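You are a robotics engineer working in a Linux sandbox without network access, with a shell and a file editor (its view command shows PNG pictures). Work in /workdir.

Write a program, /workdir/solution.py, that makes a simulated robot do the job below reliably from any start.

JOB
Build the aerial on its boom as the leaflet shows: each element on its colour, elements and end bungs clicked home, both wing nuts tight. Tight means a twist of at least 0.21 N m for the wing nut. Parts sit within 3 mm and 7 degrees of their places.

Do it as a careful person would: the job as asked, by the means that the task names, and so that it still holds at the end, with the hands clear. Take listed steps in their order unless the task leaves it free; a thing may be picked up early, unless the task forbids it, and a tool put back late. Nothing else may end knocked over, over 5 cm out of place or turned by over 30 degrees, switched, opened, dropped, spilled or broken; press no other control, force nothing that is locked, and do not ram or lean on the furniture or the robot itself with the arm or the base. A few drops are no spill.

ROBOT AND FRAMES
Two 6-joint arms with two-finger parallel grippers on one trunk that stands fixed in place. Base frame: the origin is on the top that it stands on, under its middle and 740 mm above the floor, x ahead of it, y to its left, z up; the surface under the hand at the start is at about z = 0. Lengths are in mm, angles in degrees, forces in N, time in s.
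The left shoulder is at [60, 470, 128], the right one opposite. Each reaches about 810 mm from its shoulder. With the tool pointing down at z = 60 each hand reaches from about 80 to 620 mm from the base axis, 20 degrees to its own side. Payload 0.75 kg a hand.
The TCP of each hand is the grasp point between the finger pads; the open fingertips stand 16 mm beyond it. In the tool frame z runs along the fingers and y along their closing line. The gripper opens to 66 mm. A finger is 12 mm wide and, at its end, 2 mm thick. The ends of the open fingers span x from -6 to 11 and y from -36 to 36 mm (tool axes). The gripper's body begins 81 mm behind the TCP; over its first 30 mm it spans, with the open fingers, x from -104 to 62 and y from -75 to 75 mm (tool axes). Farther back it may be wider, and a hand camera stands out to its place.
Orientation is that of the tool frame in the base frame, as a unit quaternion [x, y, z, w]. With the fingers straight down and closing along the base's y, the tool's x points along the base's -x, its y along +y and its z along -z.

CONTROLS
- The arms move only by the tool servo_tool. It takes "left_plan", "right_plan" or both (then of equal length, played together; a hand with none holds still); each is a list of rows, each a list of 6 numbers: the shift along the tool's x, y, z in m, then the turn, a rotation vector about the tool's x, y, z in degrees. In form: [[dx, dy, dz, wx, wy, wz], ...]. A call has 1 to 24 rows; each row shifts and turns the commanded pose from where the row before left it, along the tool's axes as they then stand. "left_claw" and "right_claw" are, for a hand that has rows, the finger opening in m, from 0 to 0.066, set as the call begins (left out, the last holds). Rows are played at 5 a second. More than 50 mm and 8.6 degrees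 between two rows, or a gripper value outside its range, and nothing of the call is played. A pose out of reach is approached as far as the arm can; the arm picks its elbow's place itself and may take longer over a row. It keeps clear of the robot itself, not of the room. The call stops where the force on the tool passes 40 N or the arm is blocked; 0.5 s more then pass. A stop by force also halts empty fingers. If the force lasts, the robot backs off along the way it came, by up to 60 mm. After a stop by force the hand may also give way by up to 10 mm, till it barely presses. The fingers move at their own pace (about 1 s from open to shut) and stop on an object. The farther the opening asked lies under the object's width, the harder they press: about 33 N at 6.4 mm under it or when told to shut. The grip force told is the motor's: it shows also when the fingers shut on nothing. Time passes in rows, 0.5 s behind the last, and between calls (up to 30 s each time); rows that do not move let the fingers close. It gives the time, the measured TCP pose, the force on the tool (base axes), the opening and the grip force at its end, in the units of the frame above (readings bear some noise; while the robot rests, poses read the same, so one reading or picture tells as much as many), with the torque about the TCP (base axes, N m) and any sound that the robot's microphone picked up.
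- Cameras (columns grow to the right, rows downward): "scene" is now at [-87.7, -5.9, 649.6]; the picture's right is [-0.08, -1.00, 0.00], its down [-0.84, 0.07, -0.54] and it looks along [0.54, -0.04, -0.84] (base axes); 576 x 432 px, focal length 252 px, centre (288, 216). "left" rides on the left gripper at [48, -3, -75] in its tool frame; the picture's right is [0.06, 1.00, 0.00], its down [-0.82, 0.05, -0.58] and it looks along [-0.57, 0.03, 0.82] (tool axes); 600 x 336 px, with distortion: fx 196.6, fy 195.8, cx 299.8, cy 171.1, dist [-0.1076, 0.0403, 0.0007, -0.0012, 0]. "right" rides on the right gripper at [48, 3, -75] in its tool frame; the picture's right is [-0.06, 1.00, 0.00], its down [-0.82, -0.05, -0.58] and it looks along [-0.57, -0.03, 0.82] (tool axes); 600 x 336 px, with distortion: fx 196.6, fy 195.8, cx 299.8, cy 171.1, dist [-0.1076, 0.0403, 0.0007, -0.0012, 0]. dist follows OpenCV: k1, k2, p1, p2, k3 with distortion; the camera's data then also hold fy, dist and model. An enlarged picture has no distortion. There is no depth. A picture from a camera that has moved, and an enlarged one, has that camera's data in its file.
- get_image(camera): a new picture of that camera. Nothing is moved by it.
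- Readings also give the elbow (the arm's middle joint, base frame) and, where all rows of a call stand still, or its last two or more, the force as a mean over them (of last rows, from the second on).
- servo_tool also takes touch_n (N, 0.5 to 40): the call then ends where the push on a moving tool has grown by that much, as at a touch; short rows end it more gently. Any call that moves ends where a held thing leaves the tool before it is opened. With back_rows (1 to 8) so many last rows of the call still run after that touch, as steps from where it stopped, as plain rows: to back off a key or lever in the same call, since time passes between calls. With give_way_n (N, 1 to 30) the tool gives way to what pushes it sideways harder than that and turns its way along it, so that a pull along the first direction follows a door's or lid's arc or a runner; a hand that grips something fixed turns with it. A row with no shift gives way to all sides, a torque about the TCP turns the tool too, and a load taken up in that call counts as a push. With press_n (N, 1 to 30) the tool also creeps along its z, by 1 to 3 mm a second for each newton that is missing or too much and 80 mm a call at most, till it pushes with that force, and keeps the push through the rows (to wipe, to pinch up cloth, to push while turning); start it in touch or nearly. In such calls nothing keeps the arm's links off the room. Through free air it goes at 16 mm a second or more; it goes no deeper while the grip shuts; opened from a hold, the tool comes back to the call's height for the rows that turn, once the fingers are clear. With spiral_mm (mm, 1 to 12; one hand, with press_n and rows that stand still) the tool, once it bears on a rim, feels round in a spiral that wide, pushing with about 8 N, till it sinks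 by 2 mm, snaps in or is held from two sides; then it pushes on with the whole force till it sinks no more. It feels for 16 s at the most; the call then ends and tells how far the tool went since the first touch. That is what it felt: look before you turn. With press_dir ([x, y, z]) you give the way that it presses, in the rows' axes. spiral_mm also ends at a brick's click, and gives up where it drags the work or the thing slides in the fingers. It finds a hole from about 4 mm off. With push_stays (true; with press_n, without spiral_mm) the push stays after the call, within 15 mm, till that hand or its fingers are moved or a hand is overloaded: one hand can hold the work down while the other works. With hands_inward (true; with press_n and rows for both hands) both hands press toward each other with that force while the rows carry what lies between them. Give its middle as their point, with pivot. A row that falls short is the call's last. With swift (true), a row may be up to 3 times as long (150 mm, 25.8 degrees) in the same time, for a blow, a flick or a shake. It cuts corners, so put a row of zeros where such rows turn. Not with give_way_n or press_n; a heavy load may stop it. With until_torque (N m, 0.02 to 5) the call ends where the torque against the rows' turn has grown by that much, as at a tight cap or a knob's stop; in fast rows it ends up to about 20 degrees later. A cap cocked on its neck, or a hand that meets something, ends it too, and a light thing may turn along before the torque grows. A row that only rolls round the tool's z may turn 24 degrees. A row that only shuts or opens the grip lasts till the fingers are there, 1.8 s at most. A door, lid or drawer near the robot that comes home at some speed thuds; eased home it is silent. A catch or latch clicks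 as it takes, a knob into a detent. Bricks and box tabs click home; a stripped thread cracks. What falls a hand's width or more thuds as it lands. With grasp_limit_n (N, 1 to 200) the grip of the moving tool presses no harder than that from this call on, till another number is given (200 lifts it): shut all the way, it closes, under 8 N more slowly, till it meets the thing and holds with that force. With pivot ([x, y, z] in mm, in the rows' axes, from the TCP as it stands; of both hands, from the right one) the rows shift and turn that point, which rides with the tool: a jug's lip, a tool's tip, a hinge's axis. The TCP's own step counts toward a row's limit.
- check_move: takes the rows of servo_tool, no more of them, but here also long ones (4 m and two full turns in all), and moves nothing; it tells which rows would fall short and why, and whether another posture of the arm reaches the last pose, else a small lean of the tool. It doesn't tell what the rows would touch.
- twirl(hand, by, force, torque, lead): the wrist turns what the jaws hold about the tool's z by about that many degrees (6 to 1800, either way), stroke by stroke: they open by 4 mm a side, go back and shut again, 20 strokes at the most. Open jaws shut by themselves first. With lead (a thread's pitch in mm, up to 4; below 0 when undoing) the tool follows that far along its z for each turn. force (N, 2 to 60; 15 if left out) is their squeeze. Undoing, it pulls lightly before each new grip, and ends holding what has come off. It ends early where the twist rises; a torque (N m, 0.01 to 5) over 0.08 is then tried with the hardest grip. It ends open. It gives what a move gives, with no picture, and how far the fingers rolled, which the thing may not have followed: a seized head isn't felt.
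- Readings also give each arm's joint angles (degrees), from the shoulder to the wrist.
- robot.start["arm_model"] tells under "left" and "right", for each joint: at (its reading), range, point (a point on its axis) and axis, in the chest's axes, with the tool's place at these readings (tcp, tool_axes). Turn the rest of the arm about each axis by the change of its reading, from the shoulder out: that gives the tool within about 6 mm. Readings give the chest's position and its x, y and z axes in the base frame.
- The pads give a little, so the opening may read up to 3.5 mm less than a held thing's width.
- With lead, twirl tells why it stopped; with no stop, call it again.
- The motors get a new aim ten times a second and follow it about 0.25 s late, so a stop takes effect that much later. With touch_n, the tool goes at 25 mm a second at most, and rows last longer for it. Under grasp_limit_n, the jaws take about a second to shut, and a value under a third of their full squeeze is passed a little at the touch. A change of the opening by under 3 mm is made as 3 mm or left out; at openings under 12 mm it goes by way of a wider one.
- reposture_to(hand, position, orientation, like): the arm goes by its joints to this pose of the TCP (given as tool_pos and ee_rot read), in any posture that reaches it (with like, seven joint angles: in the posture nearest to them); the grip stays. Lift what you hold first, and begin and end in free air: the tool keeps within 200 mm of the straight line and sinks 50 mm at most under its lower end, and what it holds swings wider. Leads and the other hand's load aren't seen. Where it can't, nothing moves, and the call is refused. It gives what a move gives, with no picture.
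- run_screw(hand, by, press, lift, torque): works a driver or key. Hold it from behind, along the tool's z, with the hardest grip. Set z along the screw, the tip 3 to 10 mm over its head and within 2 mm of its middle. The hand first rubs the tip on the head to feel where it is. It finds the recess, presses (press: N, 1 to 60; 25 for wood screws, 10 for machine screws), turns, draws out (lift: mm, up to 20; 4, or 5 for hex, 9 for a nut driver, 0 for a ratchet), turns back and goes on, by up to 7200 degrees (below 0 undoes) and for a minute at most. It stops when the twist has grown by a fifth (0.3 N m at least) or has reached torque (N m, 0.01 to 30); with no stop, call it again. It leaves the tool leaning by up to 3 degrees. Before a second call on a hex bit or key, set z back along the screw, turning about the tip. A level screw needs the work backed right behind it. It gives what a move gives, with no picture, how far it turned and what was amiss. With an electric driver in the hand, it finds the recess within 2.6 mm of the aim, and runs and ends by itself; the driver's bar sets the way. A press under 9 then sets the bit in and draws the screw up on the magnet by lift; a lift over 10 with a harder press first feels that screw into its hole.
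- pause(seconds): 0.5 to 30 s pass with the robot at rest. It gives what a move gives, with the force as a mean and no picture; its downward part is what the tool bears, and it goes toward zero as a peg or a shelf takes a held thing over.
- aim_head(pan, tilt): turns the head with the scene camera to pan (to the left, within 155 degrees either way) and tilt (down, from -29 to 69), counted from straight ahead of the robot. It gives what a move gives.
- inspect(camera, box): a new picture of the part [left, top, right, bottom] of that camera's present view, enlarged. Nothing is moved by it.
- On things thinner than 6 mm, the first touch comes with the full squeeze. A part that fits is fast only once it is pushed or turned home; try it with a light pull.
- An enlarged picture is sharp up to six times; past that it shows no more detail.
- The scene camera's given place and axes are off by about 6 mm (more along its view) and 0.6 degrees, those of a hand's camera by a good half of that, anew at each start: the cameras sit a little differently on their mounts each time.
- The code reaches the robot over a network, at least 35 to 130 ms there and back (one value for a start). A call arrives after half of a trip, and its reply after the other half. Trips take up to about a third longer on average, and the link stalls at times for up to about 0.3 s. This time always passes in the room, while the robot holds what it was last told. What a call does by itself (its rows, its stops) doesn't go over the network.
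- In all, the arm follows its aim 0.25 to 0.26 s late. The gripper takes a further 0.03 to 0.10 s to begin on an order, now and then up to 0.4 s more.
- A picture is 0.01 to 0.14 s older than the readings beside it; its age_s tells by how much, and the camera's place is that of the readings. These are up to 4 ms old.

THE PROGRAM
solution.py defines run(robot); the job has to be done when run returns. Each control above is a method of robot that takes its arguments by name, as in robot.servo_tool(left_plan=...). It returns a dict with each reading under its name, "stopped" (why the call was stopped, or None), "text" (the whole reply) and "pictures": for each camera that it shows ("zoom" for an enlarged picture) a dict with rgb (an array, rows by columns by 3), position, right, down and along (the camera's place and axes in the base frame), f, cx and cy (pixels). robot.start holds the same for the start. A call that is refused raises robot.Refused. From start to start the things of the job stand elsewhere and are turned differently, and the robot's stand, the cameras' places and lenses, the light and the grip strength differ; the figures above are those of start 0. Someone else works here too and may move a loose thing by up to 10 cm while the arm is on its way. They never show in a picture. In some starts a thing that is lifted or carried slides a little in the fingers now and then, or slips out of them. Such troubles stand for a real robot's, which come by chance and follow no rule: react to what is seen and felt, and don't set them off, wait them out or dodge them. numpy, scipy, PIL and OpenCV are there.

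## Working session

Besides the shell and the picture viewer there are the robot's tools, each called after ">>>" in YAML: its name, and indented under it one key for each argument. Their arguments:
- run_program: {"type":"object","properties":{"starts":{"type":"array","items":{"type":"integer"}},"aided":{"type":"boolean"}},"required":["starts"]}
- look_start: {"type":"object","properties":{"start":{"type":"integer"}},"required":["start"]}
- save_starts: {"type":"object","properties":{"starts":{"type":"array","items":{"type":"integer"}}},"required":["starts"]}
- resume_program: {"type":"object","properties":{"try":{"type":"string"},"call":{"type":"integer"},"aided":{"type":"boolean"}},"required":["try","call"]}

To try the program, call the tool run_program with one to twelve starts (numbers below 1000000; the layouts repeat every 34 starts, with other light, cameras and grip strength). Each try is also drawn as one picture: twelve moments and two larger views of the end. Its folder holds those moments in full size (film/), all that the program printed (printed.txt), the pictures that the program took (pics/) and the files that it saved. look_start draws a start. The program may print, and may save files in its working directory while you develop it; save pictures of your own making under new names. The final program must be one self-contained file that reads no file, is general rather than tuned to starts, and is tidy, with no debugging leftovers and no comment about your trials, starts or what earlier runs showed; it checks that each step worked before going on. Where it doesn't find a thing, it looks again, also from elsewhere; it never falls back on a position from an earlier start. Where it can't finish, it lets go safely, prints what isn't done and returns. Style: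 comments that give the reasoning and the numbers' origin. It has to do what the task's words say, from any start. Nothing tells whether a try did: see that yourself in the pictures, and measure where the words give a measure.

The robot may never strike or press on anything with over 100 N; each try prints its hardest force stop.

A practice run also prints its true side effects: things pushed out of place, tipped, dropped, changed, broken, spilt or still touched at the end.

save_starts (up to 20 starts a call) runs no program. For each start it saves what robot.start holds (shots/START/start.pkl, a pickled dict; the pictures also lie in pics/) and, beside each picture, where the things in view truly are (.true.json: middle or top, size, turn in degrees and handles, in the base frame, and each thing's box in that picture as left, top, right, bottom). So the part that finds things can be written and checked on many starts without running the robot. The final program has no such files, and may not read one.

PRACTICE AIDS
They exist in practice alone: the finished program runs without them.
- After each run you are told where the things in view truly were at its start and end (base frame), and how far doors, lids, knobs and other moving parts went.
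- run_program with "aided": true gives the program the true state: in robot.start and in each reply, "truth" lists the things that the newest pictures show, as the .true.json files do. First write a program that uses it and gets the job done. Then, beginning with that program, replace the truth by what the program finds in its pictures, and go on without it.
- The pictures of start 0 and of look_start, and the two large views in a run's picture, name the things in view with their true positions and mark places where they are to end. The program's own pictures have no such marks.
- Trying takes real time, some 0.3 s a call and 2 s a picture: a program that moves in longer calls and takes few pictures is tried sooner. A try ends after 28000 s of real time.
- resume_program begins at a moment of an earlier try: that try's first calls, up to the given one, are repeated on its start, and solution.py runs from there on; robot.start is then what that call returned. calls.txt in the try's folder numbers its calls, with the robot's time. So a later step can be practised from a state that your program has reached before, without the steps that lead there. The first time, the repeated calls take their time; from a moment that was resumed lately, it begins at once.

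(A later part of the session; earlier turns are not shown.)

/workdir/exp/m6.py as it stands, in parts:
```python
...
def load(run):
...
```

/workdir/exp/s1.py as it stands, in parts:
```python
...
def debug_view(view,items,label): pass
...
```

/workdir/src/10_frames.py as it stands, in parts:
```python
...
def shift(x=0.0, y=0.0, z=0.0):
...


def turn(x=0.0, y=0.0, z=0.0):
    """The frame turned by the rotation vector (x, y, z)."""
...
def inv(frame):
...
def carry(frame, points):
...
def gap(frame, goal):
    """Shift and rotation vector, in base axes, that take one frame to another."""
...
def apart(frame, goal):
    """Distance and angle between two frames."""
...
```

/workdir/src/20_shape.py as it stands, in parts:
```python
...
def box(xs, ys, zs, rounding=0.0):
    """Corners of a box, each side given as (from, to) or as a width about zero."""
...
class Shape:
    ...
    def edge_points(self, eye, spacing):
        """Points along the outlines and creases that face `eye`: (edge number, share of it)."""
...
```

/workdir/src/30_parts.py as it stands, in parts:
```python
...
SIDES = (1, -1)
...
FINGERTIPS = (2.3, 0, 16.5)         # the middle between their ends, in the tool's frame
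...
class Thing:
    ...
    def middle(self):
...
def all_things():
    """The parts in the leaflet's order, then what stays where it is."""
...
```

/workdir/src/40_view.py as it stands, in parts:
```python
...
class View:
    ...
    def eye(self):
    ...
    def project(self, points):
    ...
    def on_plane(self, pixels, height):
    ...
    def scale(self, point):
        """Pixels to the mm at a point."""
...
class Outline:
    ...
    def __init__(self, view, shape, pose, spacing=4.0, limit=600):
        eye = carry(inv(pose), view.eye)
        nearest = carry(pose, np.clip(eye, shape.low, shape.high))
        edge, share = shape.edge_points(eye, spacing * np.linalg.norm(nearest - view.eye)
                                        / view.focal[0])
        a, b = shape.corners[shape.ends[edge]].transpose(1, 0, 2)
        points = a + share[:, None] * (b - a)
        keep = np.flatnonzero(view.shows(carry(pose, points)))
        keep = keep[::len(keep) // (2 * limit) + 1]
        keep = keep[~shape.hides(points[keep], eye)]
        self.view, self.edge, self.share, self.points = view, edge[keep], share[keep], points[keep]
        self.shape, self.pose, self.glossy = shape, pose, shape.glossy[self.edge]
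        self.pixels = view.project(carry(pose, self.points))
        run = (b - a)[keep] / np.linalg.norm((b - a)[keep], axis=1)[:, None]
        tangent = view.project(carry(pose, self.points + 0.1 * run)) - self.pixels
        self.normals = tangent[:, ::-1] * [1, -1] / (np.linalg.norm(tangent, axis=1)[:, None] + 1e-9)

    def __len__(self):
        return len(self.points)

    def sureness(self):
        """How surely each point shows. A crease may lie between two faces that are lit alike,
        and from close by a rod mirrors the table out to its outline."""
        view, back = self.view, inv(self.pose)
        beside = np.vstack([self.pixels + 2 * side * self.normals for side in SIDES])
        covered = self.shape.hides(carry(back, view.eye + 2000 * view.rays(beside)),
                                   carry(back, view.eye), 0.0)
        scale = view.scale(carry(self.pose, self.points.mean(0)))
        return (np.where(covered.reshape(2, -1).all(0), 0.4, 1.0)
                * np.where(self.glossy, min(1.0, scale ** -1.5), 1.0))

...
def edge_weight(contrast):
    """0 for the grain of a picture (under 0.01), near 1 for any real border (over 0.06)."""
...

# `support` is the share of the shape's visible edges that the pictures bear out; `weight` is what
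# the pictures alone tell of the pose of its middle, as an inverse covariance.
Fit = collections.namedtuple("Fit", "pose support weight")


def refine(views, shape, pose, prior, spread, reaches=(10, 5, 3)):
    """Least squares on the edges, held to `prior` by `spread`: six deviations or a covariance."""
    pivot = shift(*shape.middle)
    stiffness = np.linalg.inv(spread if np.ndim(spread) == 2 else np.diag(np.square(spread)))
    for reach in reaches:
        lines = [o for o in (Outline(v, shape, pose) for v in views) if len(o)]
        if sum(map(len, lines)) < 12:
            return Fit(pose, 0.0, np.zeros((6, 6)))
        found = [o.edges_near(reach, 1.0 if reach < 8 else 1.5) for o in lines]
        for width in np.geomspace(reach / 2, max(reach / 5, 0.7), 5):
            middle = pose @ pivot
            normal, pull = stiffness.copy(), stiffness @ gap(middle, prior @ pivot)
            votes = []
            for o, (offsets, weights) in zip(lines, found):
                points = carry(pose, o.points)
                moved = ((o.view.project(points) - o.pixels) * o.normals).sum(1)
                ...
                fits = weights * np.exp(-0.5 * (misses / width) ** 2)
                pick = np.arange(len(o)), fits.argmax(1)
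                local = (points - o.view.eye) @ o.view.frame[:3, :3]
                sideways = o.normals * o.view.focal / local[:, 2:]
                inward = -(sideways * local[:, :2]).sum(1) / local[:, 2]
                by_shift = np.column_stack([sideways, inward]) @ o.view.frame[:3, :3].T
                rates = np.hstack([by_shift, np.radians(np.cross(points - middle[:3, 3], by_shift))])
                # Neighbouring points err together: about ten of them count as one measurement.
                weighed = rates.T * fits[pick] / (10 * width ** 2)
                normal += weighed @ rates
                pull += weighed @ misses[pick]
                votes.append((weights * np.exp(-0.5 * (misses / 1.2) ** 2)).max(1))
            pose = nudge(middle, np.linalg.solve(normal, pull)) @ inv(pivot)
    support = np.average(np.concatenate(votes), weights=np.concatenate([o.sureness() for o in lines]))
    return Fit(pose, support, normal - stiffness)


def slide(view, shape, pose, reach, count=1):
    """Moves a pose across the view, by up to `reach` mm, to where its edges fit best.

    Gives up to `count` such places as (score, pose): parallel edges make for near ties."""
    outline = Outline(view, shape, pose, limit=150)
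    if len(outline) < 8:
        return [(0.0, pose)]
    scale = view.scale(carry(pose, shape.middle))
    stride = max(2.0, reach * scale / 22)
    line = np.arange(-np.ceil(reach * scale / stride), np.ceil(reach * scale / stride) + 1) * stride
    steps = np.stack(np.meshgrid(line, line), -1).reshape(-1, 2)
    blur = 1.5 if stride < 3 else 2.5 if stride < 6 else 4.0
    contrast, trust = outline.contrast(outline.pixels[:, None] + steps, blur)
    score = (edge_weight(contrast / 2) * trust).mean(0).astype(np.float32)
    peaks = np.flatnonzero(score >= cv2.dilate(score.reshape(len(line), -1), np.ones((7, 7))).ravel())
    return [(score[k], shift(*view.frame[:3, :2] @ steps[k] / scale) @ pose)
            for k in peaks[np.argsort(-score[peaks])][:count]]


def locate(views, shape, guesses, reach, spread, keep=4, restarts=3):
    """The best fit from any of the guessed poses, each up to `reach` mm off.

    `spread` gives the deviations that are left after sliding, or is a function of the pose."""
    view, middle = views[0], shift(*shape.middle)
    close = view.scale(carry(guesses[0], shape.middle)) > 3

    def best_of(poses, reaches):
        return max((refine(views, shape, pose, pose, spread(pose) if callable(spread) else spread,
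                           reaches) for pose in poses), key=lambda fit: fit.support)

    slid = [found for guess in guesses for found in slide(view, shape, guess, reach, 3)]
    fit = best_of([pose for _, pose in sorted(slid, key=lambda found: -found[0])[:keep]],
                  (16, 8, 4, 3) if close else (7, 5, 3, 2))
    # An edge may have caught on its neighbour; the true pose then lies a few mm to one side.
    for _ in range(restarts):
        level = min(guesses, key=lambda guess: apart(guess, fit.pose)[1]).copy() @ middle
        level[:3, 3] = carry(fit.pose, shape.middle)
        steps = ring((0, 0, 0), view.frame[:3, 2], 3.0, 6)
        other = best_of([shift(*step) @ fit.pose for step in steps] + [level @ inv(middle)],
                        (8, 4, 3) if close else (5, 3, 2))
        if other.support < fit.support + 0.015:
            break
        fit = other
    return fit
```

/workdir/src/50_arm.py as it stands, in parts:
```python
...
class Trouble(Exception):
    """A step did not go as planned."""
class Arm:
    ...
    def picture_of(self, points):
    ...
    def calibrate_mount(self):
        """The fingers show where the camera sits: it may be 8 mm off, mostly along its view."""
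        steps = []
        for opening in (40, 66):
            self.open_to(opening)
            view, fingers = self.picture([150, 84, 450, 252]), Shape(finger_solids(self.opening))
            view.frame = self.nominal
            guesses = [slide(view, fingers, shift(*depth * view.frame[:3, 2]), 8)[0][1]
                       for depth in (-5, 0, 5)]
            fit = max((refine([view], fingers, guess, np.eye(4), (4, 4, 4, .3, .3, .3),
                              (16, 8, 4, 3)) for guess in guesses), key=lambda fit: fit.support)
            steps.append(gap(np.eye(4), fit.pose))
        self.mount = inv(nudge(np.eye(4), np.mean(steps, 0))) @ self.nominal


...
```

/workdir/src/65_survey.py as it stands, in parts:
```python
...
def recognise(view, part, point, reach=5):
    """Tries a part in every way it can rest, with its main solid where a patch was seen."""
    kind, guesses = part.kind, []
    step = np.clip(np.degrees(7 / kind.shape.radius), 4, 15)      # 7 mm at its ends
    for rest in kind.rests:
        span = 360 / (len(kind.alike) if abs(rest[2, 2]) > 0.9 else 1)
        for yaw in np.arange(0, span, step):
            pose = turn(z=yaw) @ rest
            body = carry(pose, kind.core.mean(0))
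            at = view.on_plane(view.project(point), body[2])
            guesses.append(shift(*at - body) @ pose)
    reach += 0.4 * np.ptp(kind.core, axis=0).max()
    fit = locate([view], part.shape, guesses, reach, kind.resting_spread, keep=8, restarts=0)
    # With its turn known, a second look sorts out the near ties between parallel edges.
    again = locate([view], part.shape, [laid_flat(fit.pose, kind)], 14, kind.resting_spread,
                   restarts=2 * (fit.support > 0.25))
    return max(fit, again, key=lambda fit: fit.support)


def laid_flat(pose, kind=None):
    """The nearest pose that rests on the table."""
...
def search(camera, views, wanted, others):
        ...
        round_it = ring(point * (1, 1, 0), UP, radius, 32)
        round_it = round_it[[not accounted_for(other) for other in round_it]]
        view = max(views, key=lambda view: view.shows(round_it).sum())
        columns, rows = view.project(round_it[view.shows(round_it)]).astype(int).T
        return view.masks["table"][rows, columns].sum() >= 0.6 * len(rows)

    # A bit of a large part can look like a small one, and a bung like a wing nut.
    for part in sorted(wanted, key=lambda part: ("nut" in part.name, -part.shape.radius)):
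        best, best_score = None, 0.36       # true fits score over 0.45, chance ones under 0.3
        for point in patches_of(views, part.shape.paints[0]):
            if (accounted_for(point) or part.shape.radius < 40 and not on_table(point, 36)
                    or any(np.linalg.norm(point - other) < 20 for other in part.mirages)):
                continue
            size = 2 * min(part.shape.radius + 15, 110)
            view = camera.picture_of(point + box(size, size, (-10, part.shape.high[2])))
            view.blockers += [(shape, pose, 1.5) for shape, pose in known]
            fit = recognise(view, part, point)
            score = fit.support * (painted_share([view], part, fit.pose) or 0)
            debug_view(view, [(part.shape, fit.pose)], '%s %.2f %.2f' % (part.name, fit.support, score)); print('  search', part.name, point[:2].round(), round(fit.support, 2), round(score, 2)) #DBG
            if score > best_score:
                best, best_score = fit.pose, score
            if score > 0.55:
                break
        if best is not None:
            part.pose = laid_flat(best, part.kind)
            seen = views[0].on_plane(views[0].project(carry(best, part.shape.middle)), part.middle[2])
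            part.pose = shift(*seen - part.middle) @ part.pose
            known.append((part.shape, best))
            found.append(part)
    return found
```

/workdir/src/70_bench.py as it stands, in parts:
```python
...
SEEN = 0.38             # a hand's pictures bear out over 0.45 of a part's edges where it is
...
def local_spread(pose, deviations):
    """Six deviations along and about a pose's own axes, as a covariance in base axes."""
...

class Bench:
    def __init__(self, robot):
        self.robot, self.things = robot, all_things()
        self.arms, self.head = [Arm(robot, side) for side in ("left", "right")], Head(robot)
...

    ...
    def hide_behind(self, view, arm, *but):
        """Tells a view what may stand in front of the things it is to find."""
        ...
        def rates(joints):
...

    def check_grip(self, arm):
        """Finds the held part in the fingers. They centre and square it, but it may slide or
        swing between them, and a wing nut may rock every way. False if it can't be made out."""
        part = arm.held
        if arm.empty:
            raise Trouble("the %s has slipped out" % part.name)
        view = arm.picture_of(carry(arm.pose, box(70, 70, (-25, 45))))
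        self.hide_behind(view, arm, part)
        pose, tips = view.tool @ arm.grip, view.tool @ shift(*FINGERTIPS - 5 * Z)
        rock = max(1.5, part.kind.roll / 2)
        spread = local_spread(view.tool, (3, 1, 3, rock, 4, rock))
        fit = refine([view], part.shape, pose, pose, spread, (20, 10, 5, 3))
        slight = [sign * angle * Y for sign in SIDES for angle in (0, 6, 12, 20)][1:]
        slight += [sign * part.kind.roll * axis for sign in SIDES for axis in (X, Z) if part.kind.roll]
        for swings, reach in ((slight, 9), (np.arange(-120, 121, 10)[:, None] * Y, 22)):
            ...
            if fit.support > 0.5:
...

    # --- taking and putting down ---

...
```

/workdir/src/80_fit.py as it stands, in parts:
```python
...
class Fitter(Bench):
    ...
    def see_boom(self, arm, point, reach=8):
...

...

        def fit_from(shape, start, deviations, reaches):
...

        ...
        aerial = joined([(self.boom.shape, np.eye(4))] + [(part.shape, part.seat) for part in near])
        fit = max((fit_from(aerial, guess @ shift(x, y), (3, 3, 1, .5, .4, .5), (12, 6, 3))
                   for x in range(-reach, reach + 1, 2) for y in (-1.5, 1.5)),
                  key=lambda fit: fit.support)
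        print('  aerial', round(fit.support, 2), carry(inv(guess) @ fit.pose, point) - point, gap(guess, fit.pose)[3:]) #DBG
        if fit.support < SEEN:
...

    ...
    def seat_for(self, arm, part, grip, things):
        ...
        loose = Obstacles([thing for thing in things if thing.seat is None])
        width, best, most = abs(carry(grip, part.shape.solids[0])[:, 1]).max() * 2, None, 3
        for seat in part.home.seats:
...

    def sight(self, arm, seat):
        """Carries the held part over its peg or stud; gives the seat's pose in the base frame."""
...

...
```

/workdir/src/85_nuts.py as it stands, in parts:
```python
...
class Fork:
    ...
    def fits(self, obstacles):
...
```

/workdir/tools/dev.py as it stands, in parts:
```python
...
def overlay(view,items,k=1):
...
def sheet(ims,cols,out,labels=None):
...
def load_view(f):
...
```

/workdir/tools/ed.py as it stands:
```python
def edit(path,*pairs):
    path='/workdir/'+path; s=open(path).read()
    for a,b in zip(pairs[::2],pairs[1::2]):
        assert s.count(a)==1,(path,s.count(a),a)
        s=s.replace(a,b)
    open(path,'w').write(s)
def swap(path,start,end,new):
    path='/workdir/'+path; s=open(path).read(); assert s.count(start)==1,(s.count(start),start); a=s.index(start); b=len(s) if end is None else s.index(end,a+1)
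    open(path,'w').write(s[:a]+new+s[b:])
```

View /tmp/a.png

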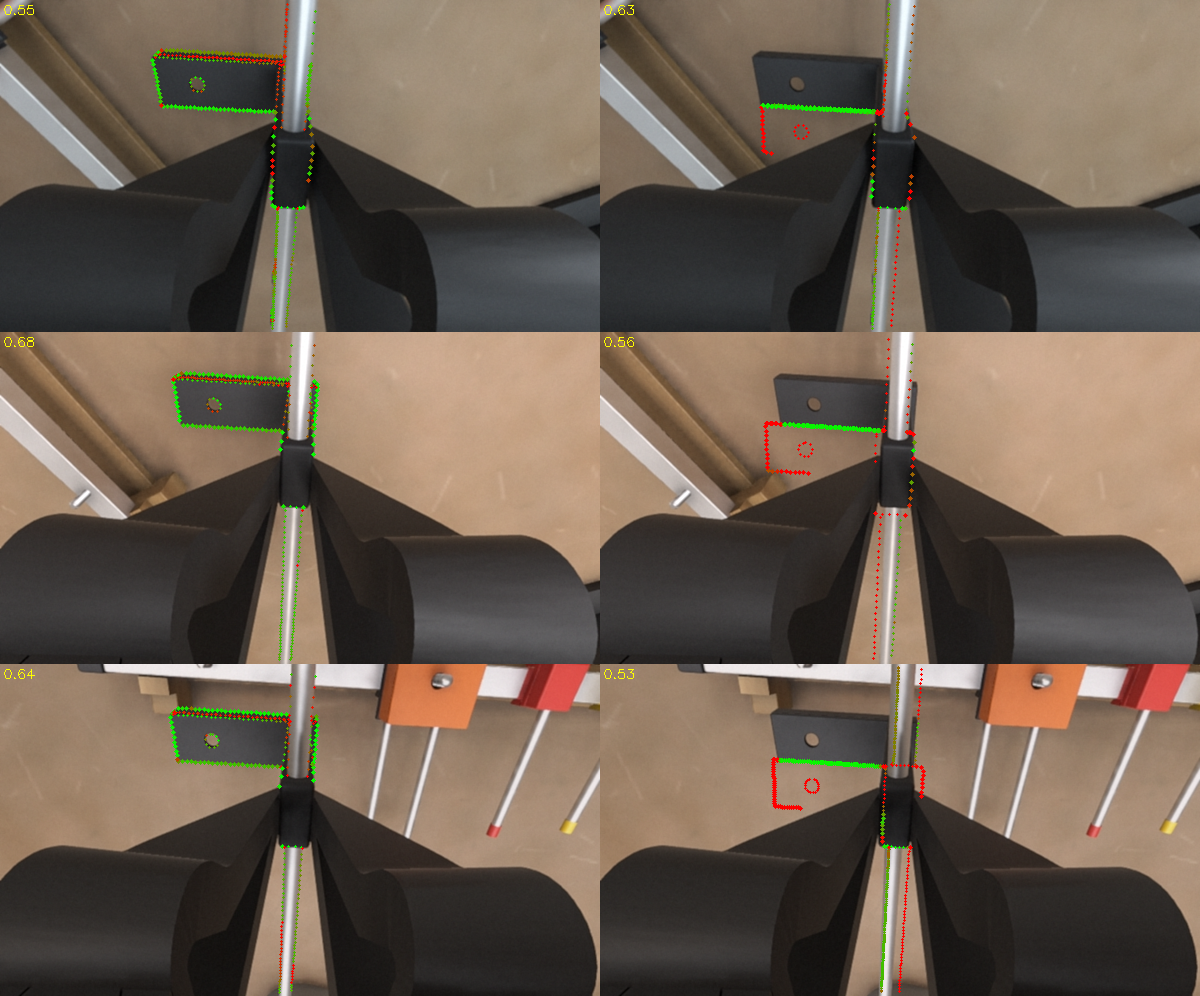

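```bash
cd /workdir && cp -r src /tmp/src_before && python3 - <<'EOF'
import sys; sys.path.insert(0,'tools')
from ed import *
edit('src/40_view.py',
'''        self.normals = tangent[:, ::-1] * [1, -1] / (np.linalg.norm(tangent, axis=1)[:, None] + 1e-9)
''','''        self.normals = tangent[:, ::-1] * [1, -1] / (np.linalg.norm(tangent, axis=1)[:, None] + 1e-9)
        # Edges that fall together in the picture, as those of a face seen edge on, count as one.
        self.counts = 1 / cKDTree(self.pixels).query_ball_point(self.pixels, spacing / 2,
                                                                return_length=True)
''',
'''        return (np.where(covered.reshape(2, -1).all(0), 0.4, 1.0)''','''        return (self.counts * np.where(covered.reshape(2, -1).all(0), 0.4, 1.0)''',
'''weighed = rates.T * fits[pick] / (10 * width ** 2)''','''weighed = rates.T * fits[pick] * o.counts / (10 * width ** 2)''',
'''    score = (edge_weight(contrast / 2) * trust).mean(0).astype(np.float32)''','''    score = np.average(edge_weight(contrast / 2) * trust, 0, outline.counts).astype(np.float32)''')
swap('src/70_bench.py','''    def check_grip(self, arm):''','''    # --- taking and putting down ---''','''    def check_grip(self, arm):
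        """Finds the held part in the fingers; False if it can't be made out."""
        part = arm.held
        if arm.empty:
            raise Trouble("the %s has slipped out" % part.name)
        view = arm.picture_of(carry(arm.pose, box(70, 70, (-25, 45))))
        self.hide_behind(view, arm, part)
        fit = locate_held(view, part, view.tool @ arm.grip)
        debug_view(view, [(part.shape, fit.pose)], 'grip %s %.2f' % (part.name, fit.support)); print('  grip', part.name, round(fit.support, 2), gap(arm.grip, inv(view.tool) @ fit.pose), arm.opening) #DBG
        if fit.support > SEEN:
            arm.grip = inv(view.tool) @ fit.pose
        return fit.support > SEEN

''')
edit('src/70_bench.py','''class Bench:
''','''def locate_held(view, part, pose):
    """The fingers centre and square a part, but it may slide or swing between them, and a wing
    nut may rock every way. The wider search is made only if the narrower one leaves doubt."""
    tips, rock = view.tool @ shift(*FINGERTIPS - 5 * Z), max(1.5, part.kind.roll / 2)
    spread = local_spread(view.tool, (3, 1, 3, rock, 4, rock))
    fit = refine([view], part.shape, pose, pose, spread, (20, 10, 5, 3))
    slight = [sign * angle * Y for sign in SIDES for angle in (0, 6, 12, 20)][1:]
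    slight += [sign * part.kind.roll * axis for sign in SIDES for axis in (X, Z) if part.kind.roll]
    for swings, reach in ((slight, 9), (np.arange(-120, 121, 10)[:, None] * Y, 22)):
        other = locate([view], part.shape, [tips @ turn(*swing) @ inv(tips) @ pose
                                            for swing in swings], reach, spread, keep=6)
        fit = other if other.support > 1.1 * fit.support else fit
        if fit.support > 0.5:
            break
    return fit


class Bench:
''')
EOF
cat > exp/g2.py <<'EOF'
"""benchmark of locate_held: saved grip views, priors perturbed as by slides"""
exec(open('/workdir/tools/dev.py').read())
import re,os
T=all_things(); part_no=int(sys.argv[1]); word=sys.argv[2] if len(sys.argv)>2 else ''
files=sorted(glob.glob('runs/03[689]*/v*.pkl'))
L=[]
for f in files:
    lab=pickle.load(open(f,'rb'))['label']; m=re.match(r'grip (.*) [\d.]+$',lab)
    if m and word in m[1]: L.append((f,m[1]))
L=L[part_no::2] if word else L[part_no::4]
res={}; ims=[]; labs=[]; t=time.time(); S={}
for f,name in L:
    rng=np.random.default_rng(int(f[-7:-4])); p=T[name]; v=load_view(f); v.tool=v.blockers[0][1]; tips=v.tool@shift(*FINGERTIPS-5*Z)
    good=v.pose
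    if 'start16' in f and name=='reflector': good=min((v.tool@inv(h.tool) for h in p.kind.holds if h.use=='mount'),key=lambda q:apart(q,v.pose)[1])
    base=locate_held(v,p,good); S.setdefault(name.split()[-1],[]).append(base.support)
    def err(a,b):
        c=carry(inv(b),tips[:3,3]); P=np.vstack([p.shape.solids[0]])
        return np.linalg.norm(v.project(carry(a,P))-v.project(carry(b,P)),axis=1).max()/v.scale(b[:3,3])
    cases=[('same',None)]+[('slide',shift(*rng.uniform(-1,1)*3*X+rng.uniform(-12,-3)*Z*(1 if name in('reflector','dipole') else .5)))]+[('swing',turn(y=rng.choice((-1,1))*rng.uniform(5,25)))]+[('wide',turn(y=rng.choice((-1,1))*rng.uniform(25,70)))]
    for kind,m in cases:
        if m is None: fit,e=base,err(base.pose,good)
        else: fit=locate_held(v,p,tips@m@inv(tips)@base.pose); e=err(fit.pose,base.pose)
        res.setdefault(kind,[]).append(e>1.5)
        if e>1.5:
            print(f[5:],name,kind,'err %.1f'%e,'%.2f vs %.2f'%(fit.support,base.support),gap(inv(v.tool)@(good if m is None else base.pose),inv(v.tool)@fit.pose),flush=True)
            ims.append(overlay(v,[(p.shape,good if m is None else base.pose),(p.shape,fit.pose)],1)[:,100:500]); labs.append(f[5:16]+f[-9:-4]+kind)
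print({k:(int(sum(x)),len(x)) for k,x in res.items()},'%.0fs'%(time.time()-t)); print({k:np.percentile(s,(0,10,50)).round(2).tolist() for k,s in S.items()})
if ims: sheet(ims[:12],4,'/tmp/a%d.png'%part_no,labs)
EOF
export OMP_NUM_THREADS=1 OPENBLAS_NUM_THREADS=1; python3 exp/g1.py; (python3 exp/g2.py 0 > /tmp/o1.txt 2>&1 & python3 exp/g2.py 1 > /tmp/o2.txt 2>&1; wait); cat /tmp/o1.txt /tmp/o2.txt
```

```text
grip reflector 0.66
0.64 419 157 46 [-0.27 -0.42  0.09  0.5   0.73 -0.36]
0.49 333 92 14 [-25.21   1.08  -6.92  -0.4  -20.06  -0.01]
grip reflector 0.67
0.71 285 136 52 [ 0.75  0.86 16.6  -0.59  0.39 -0.25]
0.37 539 141 4 [-20.64  -0.8   -0.37   0.81 -20.6   -0.5 ]
grip reflector 0.62
0.68 289 138 46 [ 0.    0.53 12.95 -0.33  0.37 -0.23]
0.37 423 137 2 [-22.09   2.05  -1.52  -0.45 -20.9    0.04]
036_start1/v093.pkl first bung wide err 6.6 0.59 vs 0.85 [ -4.43  -0.05   1.38   0.16 -33.55  -0.1 ]
036_start1/v107.pkl second bung wide err 5.9 0.81 vs 0.89 [ 3.23  0.05 -4.39  0.04 34.25 -0.07]
036_start1/v121.pkl green element wide err 8.5 0.57 vs 0.79 [ 3.78 -0.08 11.5  -0.21 38.39  0.63]
036_start1/v141.pkl red element wide err 4.7 0.54 vs 0.75 [ -8.26  -0.16  -4.02  -0.06 -28.56   0.46]
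036_start1/v167.pkl green element swing err 1.6 0.72 vs 0.76 [ 0.24 -0.05  1.13  0.15  4.1   0.05]
036_start1/v203.pkl dipole same err 1.5 0.73 vs 0.73 [ 2.04 -0.22 -3.21  0.36  3.73  0.15]
036_start1/v213.pkl block same err 47.7 0.26 vs 0.26 [ -32.15    1.65  -22.59    0.   -121.75   -0.08]
036_start1/v213.pkl block slide err 4.6 0.35 vs 0.26 [ 4.86  0.46 -4.84 -0.01 -8.47 -0.06]
036_start1/v213.pkl block swing err 6.0 0.40 vs 0.26 [ 3.17 -3.66 -3.52  0.1  -8.21 -0.62]
036_start1/v213.pkl block wide err 16.2 0.31 vs 0.26 [  9.48  -3.21 -19.62   0.37 -37.45  -0.62]
038_start1/v011.pkl cover wide err 5.9 0.64 vs 0.91 [ 1.87  0.02 -2.    0.02 10.23  0.06]
Traceback (most recent call last):
  File "/workdir/exp/g2.py", line 23, in <module>
    else: fit=locate_held(v,p,tips@m@inv(tips)@base.pose); e=err(fit.pose,base.pose)
              ~~~~~~~~~~~^^^^^^^^^^^^^^^^^^^^^^^^^^^^^^^^
  File "/workdir/src/70_bench.py", line 32, in locate_held
    other = locate([view], part.shape, [tips @ turn(*swing) @ inv(tips) @ pose
  File "/workdir/src/40_view.py", line 218, in locate
    slid = [found for guess in guesses for found in slide(view, shape, guess, reach, 3)]
                                                    ~~~~~^^^^^^^^^^^^^^^^^^^^^^^^^^^^^^
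  File "/workdir/src/40_view.py", line 192, in slide
    outline = Outline(view, shape, pose, limit=150)
  File "/workdir/src/40_view.py", line 85, in __init__
    edge, share = shape.edge_points(eye, spacing * np.linalg.norm(nearest - view.eye)
                  ~~~~~~~~~~~~~~~~~^^^^^^^^^^^^^^^^^^^^^^^^^^^^^^^^^^^^^^^^^^^^^^^^^^
  File "/workdir/src/20_shape.py", line 108, in edge_points
    along = np.arange(spacing / 2, reach[-1], spacing)
numpy._core._exceptions._ArrayMemoryError: Unable to allocate 1.95 EiB for an array with shape (280738057281065952,) and data type float64
036_start1/v094.pkl first bung wide err 6.5 0.69 vs 0.90 [ 3.86 -0.04 -8.09  0.13 40.   -0.1 ]
036_start1/v108.pkl second bung wide err 3.2 0.74 vs 0.89 [ -3.01  -0.05   2.67   0.03 -15.5   -0.11]
036_start1/v132.pkl cover wide err 51.4 0.91 vs 0.91 [  0.1    0.   -21.79   0.81 179.93   0.08]
036_start1/v180.pkl blue element wide err 1.8 0.62 vs 0.70 [ 0.11 -0.01  1.5   0.04  4.52  0.01]
036_start1/v204.pkl dipole same err 1.6 0.70 vs 0.70 [ 2.08 -0.25 -3.29  0.26  3.75  0.08]
038_start1/v012.pkl cover swing err 2.4 0.83 vs 0.83 [-0.4  -0.    0.06 -0.11 -4.23  0.02]
038_start1/v012.pkl cover wide err 9.2 0.59 vs 0.83 [ -2.21   0.84  -2.05  -0.15 -21.52   0.01]
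Traceback (most recent call last):
  File "/workdir/exp/g2.py", line 23, in <module>
    else: fit=locate_held(v,p,tips@m@inv(tips)@base.pose); e=err(fit.pose,base.pose)
              ~~~~~~~~~~~^^^^^^^^^^^^^^^^^^^^^^^^^^^^^^^^
  File "/workdir/src/70_bench.py", line 32, in locate_held
    other = locate([view], part.shape, [tips @ turn(*swing) @ inv(tips) @ pose
  File "/workdir/src/40_view.py", line 218, in locate
    slid = [found for guess in guesses for found in slide(view, shape, guess, reach, 3)]
                                                    ~~~~~^^^^^^^^^^^^^^^^^^^^^^^^^^^^^^
  File "/workdir/src/40_view.py", line 192, in slide
    outline = Outline(view, shape, pose, limit=150)
  File "/workdir/src/40_view.py", line 85, in __init__
    edge, share = shape.edge_points(eye, spacing * np.linalg.norm(nearest - view.eye)
                  ~~~~~~~~~~~~~~~~~^^^^^^^^^^^^^^^^^^^^^^^^^^^^^^^^^^^^^^^^^^^^^^^^^^
  File "/workdir/src/20_shape.py", line 108, in edge_points
    along = np.arange(spacing / 2, reach[-1], spacing)
numpy._core._exceptions._ArrayMemoryError: Unable to allocate 3.36 EiB for an array with shape (484535831858615296,) and data type float64
```

```bash
cd /workdir && python3 - <<'EOF'
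import sys; sys.path.insert(0,'tools')
from ed import *
edit('src/40_view.py',
'''        nearest = carry(pose, np.clip(eye, shape.low, shape.high))
        edge, share = shape.edge_points(eye, spacing * np.linalg.norm(nearest - view.eye)
                                        / view.focal[0])
''','''        distance = max(np.linalg.norm(np.clip(eye, shape.low, shape.high) - eye), 40.0)
        edge, share = shape.edge_points(eye, spacing * distance / view.focal[0])
''')
edit('src/70_bench.py','''        if fit.support > 0.5:
            break
    return fit''','''        distance, angle = apart(pose, fit.pose)
        if fit.support > 0.6 and distance < 3 and angle < 4:
            break
    return fit''')
EOF
sed -i "s/    if m and word in m\[1\]: L.append/    if m and word in m[1] and float(lab.split()[-1])>.4: L.append/" exp/g2.py
export OMP_NUM_THREADS=1 OPENBLAS_NUM_THREADS=1; (timeout 560 python3 exp/g2.py 0 > /tmp/o1.txt 2>&1 & timeout 560 python3 exp/g2.py 1 > /tmp/o2.txt 2>&1; wait); cat /tmp/o1.txt /tmp/o2.txt
```

```text
036_start1/v107.pkl second bung wide err 5.9 0.81 vs 0.89 [ 3.23  0.05 -4.39  0.04 34.25 -0.07]
036_start1/v167.pkl green element swing err 1.6 0.72 vs 0.76 [ 0.24 -0.05  1.13  0.15  4.1   0.05]
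039_start16/v145.pkl green element wide err 1.8 0.59 vs 0.64 [-0.17 -0.11  1.82  0.06  4.1   0.17]
039_start16/v183.pkl block wide err 33.4 0.89 vs 0.87 [  0.37  -0.01 -16.79  -0.02 179.97   0.04]
039_start16/v192.pkl cover wide err 52.7 0.96 vs 0.95 [  15.46    0.03  -15.36   -0.25 -179.98   -0.63]
039_start19/v167.pkl green element swing err 1.7 0.65 vs 0.69 [ 0.02 -0.1   1.49  0.17  4.32  0.11]
039_start19/v179.pkl blue element swing err 1.9 0.65 vs 0.68 [ 0.15 -0.03  1.53 -0.08  4.91  0.19]
039_start19/v224.pkl cover wide err 51.3 0.88 vs 0.87 [  0.31   0.   -21.81  -0.36 179.98   0.01]
039_start19/v243.pkl reflector slide err 1.6 0.71 vs 0.68 [-1.14 -1.38  2.66  0.99 -2.06 -0.03]
039_start19/v260.pkl reflector slide err 2.3 0.57 vs 0.64 [ 2.26  0.7  -2.95 -0.57 -0.32  0.03]
039_start19/v260.pkl reflector wide err 1.6 0.63 vs 0.64 [ 2.24  0.05 -2.03 -0.1   5.88 -0.23]
039_start19/v308.pkl second nut wide err 3.7 0.51 vs 0.57 [-0.97  0.12 -2.3  -1.81 14.56  0.03]
{'same': (0, 48), 'slide': (2, 48), 'swing': (3, 48), 'wide': (7, 48)} 226s
{'bung': [0.8, 0.82, 0.86], 'element': [0.55, 0.61, 0.69], 'cover': [0.87, 0.88, 0.91], 'block': [0.83, 0.84, 0.89], 'reflector': [0.63, 0.64, 0.65], 'nut': [0.57, 0.62, 0.68], 'dipole': [0.66, 0.66, 0.66]}
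036_start1/v132.pkl cover wide err 51.4 0.91 vs 0.91 [  0.1    0.   -21.79   0.81 179.93   0.08]
036_start1/v180.pkl blue element wide err 1.8 0.62 vs 0.70 [ 0.11 -0.01  1.5   0.04  4.52  0.01]
039_start16/v094.pkl second bung wide err 8.4 0.68 vs 0.90 [-3.31 -0.   -3.23  0.02 41.53 -0.01]
039_start16/v151.pkl blue element wide err 2.4 0.84 vs 0.90 [ 1.67  0.07  0.11 -0.36  8.3   0.38]
039_start16/v205.pkl reflector wide err 32.1 0.43 vs 0.55 [30.12  2.16 -8.05  0.5  27.19 -0.32]
039_start16/v212.pkl reflector wide err 25.6 0.45 vs 0.54 [-25.13   1.11  -6.37  -0.19 -20.02  -0.39]
039_start16/v219.pkl reflector wide err 32.2 0.45 vs 0.56 [29.75  1.74 -5.92  0.76 27.01  0.5 ]
039_start19/v156.pkl yellow element swing err 1.5 0.56 vs 0.60 [-0.01  0.    1.26 -0.05  3.69 -0.02]
039_start19/v192.pkl white element wide err 12.8 0.52 vs 0.58 [-12.11  -0.05  -4.82   0.07 -59.96   0.06]
039_start19/v225.pkl cover wide err 51.3 0.88 vs 0.86 [  0.07  -0.02 -21.8   -0.21 179.96  -0.16]
039_start19/v235.pkl reflector slide err 169.0 0.90 vs 0.67 [ 71.44   1.93 -89.34  -0.85  98.43  -1.09]
039_start19/v235.pkl reflector swing err 174.9 0.74 vs 0.67 [ -85.73    2.84 -124.77   -0.6  -115.35    1.14]
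039_start19/v235.pkl reflector wide err 176.3 0.78 vs 0.67 [ -86.28   -5.37 -123.3    -0.18 -113.97    1.16]
039_start19/v254.pkl reflector slide err 1.7 0.73 vs 0.68 [-1.21 -1.45  2.94  1.05 -1.84 -0.05]
039_start19/v254.pkl reflector wide err 66.1 0.61 vs 0.68 [ 50.45   0.08 -26.32   0.03  52.14   0.2 ]
039_start19/v305.pkl second nut wide err 1.9 0.55 vs 0.55 [-1.28 -0.06  1.08 -0.   -8.15 -0.51]
{'same': (0, 48), 'slide': (2, 48), 'swing': (2, 48), 'wide': (12, 48)} 238s
{'bung': [0.83, 0.86, 0.9], 'element': [0.56, 0.59, 0.66], 'cover': [0.86, 0.87, 0.89], 'block': [0.84, 0.85, 0.88], 'reflector': [0.54, 0.55, 0.67], 'nut': [0.55, 0.56, 0.69], 'dipole': [0.66, 0.66, 0.66]}
```

```bash
cd /workdir && python3 - <<'EOF'
import sys; sys.path.insert(0,'tools')
from ed import *
edit('src/40_view.py',
'''        keep = keep[::len(keep) // (2 * limit) + 1]
''','''        stride = len(keep) // (2 * limit) + 1
        keep = keep[::stride]
''',
'''        self.counts = 1 / cKDTree(self.pixels).query_ball_point(self.pixels, spacing / 2,
                                                                return_length=True)
''','''        crowd = cKDTree(self.pixels).query_ball_point(self.pixels, spacing / 2, return_length=True)
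        self.counts, self.stride = 1 / crowd, stride
''',
'''        return (self.counts * np.where(covered.reshape(2, -1).all(0), 0.4, 1.0)
''','''        return (self.stride * self.counts * np.where(covered.reshape(2, -1).all(0), 0.4, 1.0)
''',
'''# `support` is the share of the shape's visible edges that the pictures bear out; `weight` is what
# the pictures alone tell of the pose of its middle, as an inverse covariance.
Fit = collections.namedtuple("Fit", "pose support weight")
''','''# `support` is the share of the shape's visible edges that the pictures bear out. `evidence` is
# their length beyond what chance gives, so it doesn't favour a pose that hides the shape. `weight`
# is what the pictures alone tell of the pose of its middle, as an inverse covariance.
Fit = collections.namedtuple("Fit", "pose support evidence weight")
CHANCE = 0.3


def best(fits):
    return max(fits, key=lambda fit: fit.evidence)


def beats(fit, other, margin):
    return fit.evidence > other.evidence + margin * abs(other.evidence)
''',
'''return Fit(pose, 0.0, np.zeros((6, 6)))''','''return Fit(pose, 0.0, -99.0, np.zeros((6, 6)))''',
'''    support = np.average(np.concatenate(votes), weights=np.concatenate([o.sureness() for o in lines]))
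    return Fit(pose, support, normal - stiffness)
''','''    votes, sureness = np.concatenate(votes), np.concatenate([o.sureness() for o in lines])
    return Fit(pose, np.average(votes, weights=sureness), (votes - CHANCE) @ sureness,
               normal - stiffness)
''',
'''        return max((refine(views, shape, pose, pose, spread(pose) if callable(spread) else spread,
                           reaches) for pose in poses), key=lambda fit: fit.support)
''','''        return best(refine(views, shape, pose, pose, spread(pose) if callable(spread) else spread,
                           reaches) for pose in poses)
''',
'''        if other.support < fit.support + 0.015:
''','''        if not beats(other, fit, 0.03):
''')
edit('src/50_arm.py','''            fit = max((refine([view], fingers, guess, np.eye(4), (4, 4, 4, .3, .3, .3),
                              (16, 8, 4, 3)) for guess in guesses), key=lambda fit: fit.support)
''','''            fit = best(refine([view], fingers, guess, np.eye(4), (4, 4, 4, .3, .3, .3), (16, 8, 4, 3))
                       for guess in guesses)
''')
edit('src/65_survey.py','''    return max(fit, again, key=lambda fit: fit.support)''','''    return best([fit, again])''',
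'''        best, best_score = None, 0.36 ''','''        likeliest, top_score = None, 0.36 ''',
'''            if score > best_score:
                best, best_score = fit.pose, score
''','''            if score > top_score:
                likeliest, top_score = fit.pose, score
''','''        if best is not None:
            part.pose = laid_flat(best, part.kind)
            seen = views[0].on_plane(views[0].project(carry(best, part.shape.middle)), part.middle[2])
            part.pose = shift(*seen - part.middle) @ part.pose
            known.append((part.shape, best))
''','''        if likeliest is not None:
            part.pose = laid_flat(likeliest, part.kind)
            pixel = views[0].project(carry(likeliest, part.shape.middle))
            part.pose = shift(*views[0].on_plane(pixel, part.middle[2]) - part.middle) @ part.pose
            known.append((part.shape, likeliest))
''')
edit('src/70_bench.py','''np.arange(-120, 121, 10)''','''np.arange(-80, 81, 10)''',
'''        fit = other if other.support > 1.1 * fit.support else fit
        distance''','''        if beats(other, fit, 0.05 + apart(pose, other.pose)[1] / 300):
            fit = other
        distance''',
'''            fit = other if other.support > 1.1 * fit.support else fit
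''','''            fit = other if beats(other, fit, 0.2) else fit
''')
edit('src/80_fit.py','''        fit = max((fit_from(aerial, guess @ shift(x, y), (3, 3, 1, .5, .4, .5), (12, 6, 3))
                   for x in range(-reach, reach + 1, 2) for y in (-1.5, 1.5)),
                  key=lambda fit: fit.support)
''','''        fit = best(fit_from(aerial, guess @ shift(x, y), (3, 3, 1, .5, .4, .5), (12, 6, 3))
                   for x in range(-reach, reach + 1, 2) for y in (-1.5, 1.5))
''')
s=open('src/80_fit.py').read()
a=s.index('        width, best, most ='); b=s.index('    def sight(')
s=s[:a]+s[a:b].replace('best','easiest')+s[b:]
open('src/80_fit.py','w').write(s)
EOF
grep -n "best" src/*.py | cut -c1-140
export OMP_NUM_THREADS=1 OPENBLAS_NUM_THREADS=1; (timeout 560 python3 exp/g2.py 0 > /tmp/o1.txt 2>&1 & timeout 560 python3 exp/g2.py 1 > /tmp/o2.txt 2>&1; wait); cat /tmp/o1.txt /tmp/o2.txt
```

```text
src/40_view.py:139:        best = np.argsort(-weights, 1)[:, :4]
src/40_view.py:140:        return (np.take_along_axis(offsets, best, 1).clip(-reach, reach),
src/40_view.py:141:                np.take_along_axis(weights, best, 1))
src/40_view.py:156:def best(fits):
src/40_view.py:200:    """Moves a pose across the view, by up to `reach` mm, to where its edges fit best.
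src/40_view.py:219:    """The best fit from any of the guessed poses, each up to `reach` mm off.
src/40_view.py:225:    def best_of(poses, reaches):
src/40_view.py:226:        return best(refine(views, shape, pose, pose, spread(pose) if callable(spread) else spread,
src/40_view.py:230:    fit = best_of([pose for _, pose in sorted(slid, key=lambda found: -found[0])[:keep]],
src/40_view.py:237:        other = best_of([shift(*step) @ fit.pose for step in steps] + [level @ inv(middle)],
src/50_arm.py:224:            fit = best(refine([view], fingers, guess, np.eye(4), (4, 4, 4, .3, .3, .3), (16, 8, 4, 3))
src/65_survey.py:84:    return best([fit, again])
src/80_fit.py:37:        fit = best(fit_from(aerial, guess @ shift(x, y), (3, 3, 1, .5, .4, .5), (12, 6, 3))
039_start16/v145.pkl green element wide err 1.8 0.59 vs 0.64 [-0.17 -0.11  1.82  0.06  4.1   0.17]
039_start16/v218.pkl reflector slide err 1.6 0.61 vs 0.68 [ 0.94  1.31 -2.95 -1.14  0.78 -0.13]
039_start19/v250.pkl reflector wide err 1.9 0.72 vs 0.66 [-1.14 -1.65  3.06  1.19 -1.97 -0.03]
039_start19/v260.pkl reflector same err 1.6 0.63 vs 0.63 [ 2.22 -0.02 -1.81 -0.04  5.69 -0.23]
039_start19/v260.pkl reflector swing err 1.5 0.64 vs 0.63 [-2.15 -0.02  1.78  0.07 -5.64  0.24]
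039_start19/v308.pkl second nut slide err 2.7 0.57 vs 0.57 [ -1.57  -0.02   0.66   0.67 -12.17   0.37]
039_start19/v308.pkl second nut wide err 3.7 0.51 vs 0.57 [-0.97  0.12 -2.3  -1.81 14.56  0.03]
{'same': (1, 48), 'slide': (2, 48), 'swing': (1, 48), 'wide': (3, 48)} 226s
{'bung': [0.8, 0.82, 0.86], 'element': [0.55, 0.61, 0.7], 'cover': [0.87, 0.88, 0.91], 'block': [0.83, 0.84, 0.89], 'reflector': [0.63, 0.63, 0.66], 'nut': [0.57, 0.62, 0.68], 'dipole': [0.66, 0.66, 0.66]}
036_start1/v180.pkl blue element wide err 1.8 0.62 vs 0.70 [ 0.11 -0.01  1.5   0.04  4.52  0.01]
039_start16/v151.pkl blue element wide err 2.4 0.84 vs 0.90 [ 1.67  0.07  0.11 -0.36  8.3   0.38]
039_start16/v163.pkl white element swing err 2.5 0.73 vs 0.79 [-1.98  0.03  0.13 -0.11 -9.18  0.05]
039_start16/v163.pkl white element wide err 2.6 0.70 vs 0.79 [ 1.73  0.09 -0.47 -0.12  8.92 -0.07]
039_start16/v205.pkl reflector wide err 32.2 0.44 vs 0.55 [30.09  2.2  -7.95  0.5  26.96 -0.24]
039_start16/v212.pkl reflector wide err 34.8 0.41 vs 0.54 [ 32.64   1.89 -17.57  -0.04  35.95  -0.19]
039_start16/v219.pkl reflector wide err 32.2 0.45 vs 0.56 [29.75  1.74 -5.92  0.76 27.01  0.5 ]
039_start19/v305.pkl second nut wide err 1.9 0.55 vs 0.55 [-1.28 -0.06  1.08 -0.   -8.15 -0.51]
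{'same': (0, 48), 'slide': (0, 48), 'swing': (1, 48), 'wide': (7, 48)} 249s
{'bung': [0.83, 0.86, 0.9], 'element': [0.56, 0.59, 0.66], 'cover': [0.86, 0.87, 0.89], 'block': [0.84, 0.85, 0.88], 'reflector': [0.54, 0.55, 0.67], 'nut': [0.55, 0.56, 0.69], 'dipole': [0.66, 0.66, 0.66]}
```

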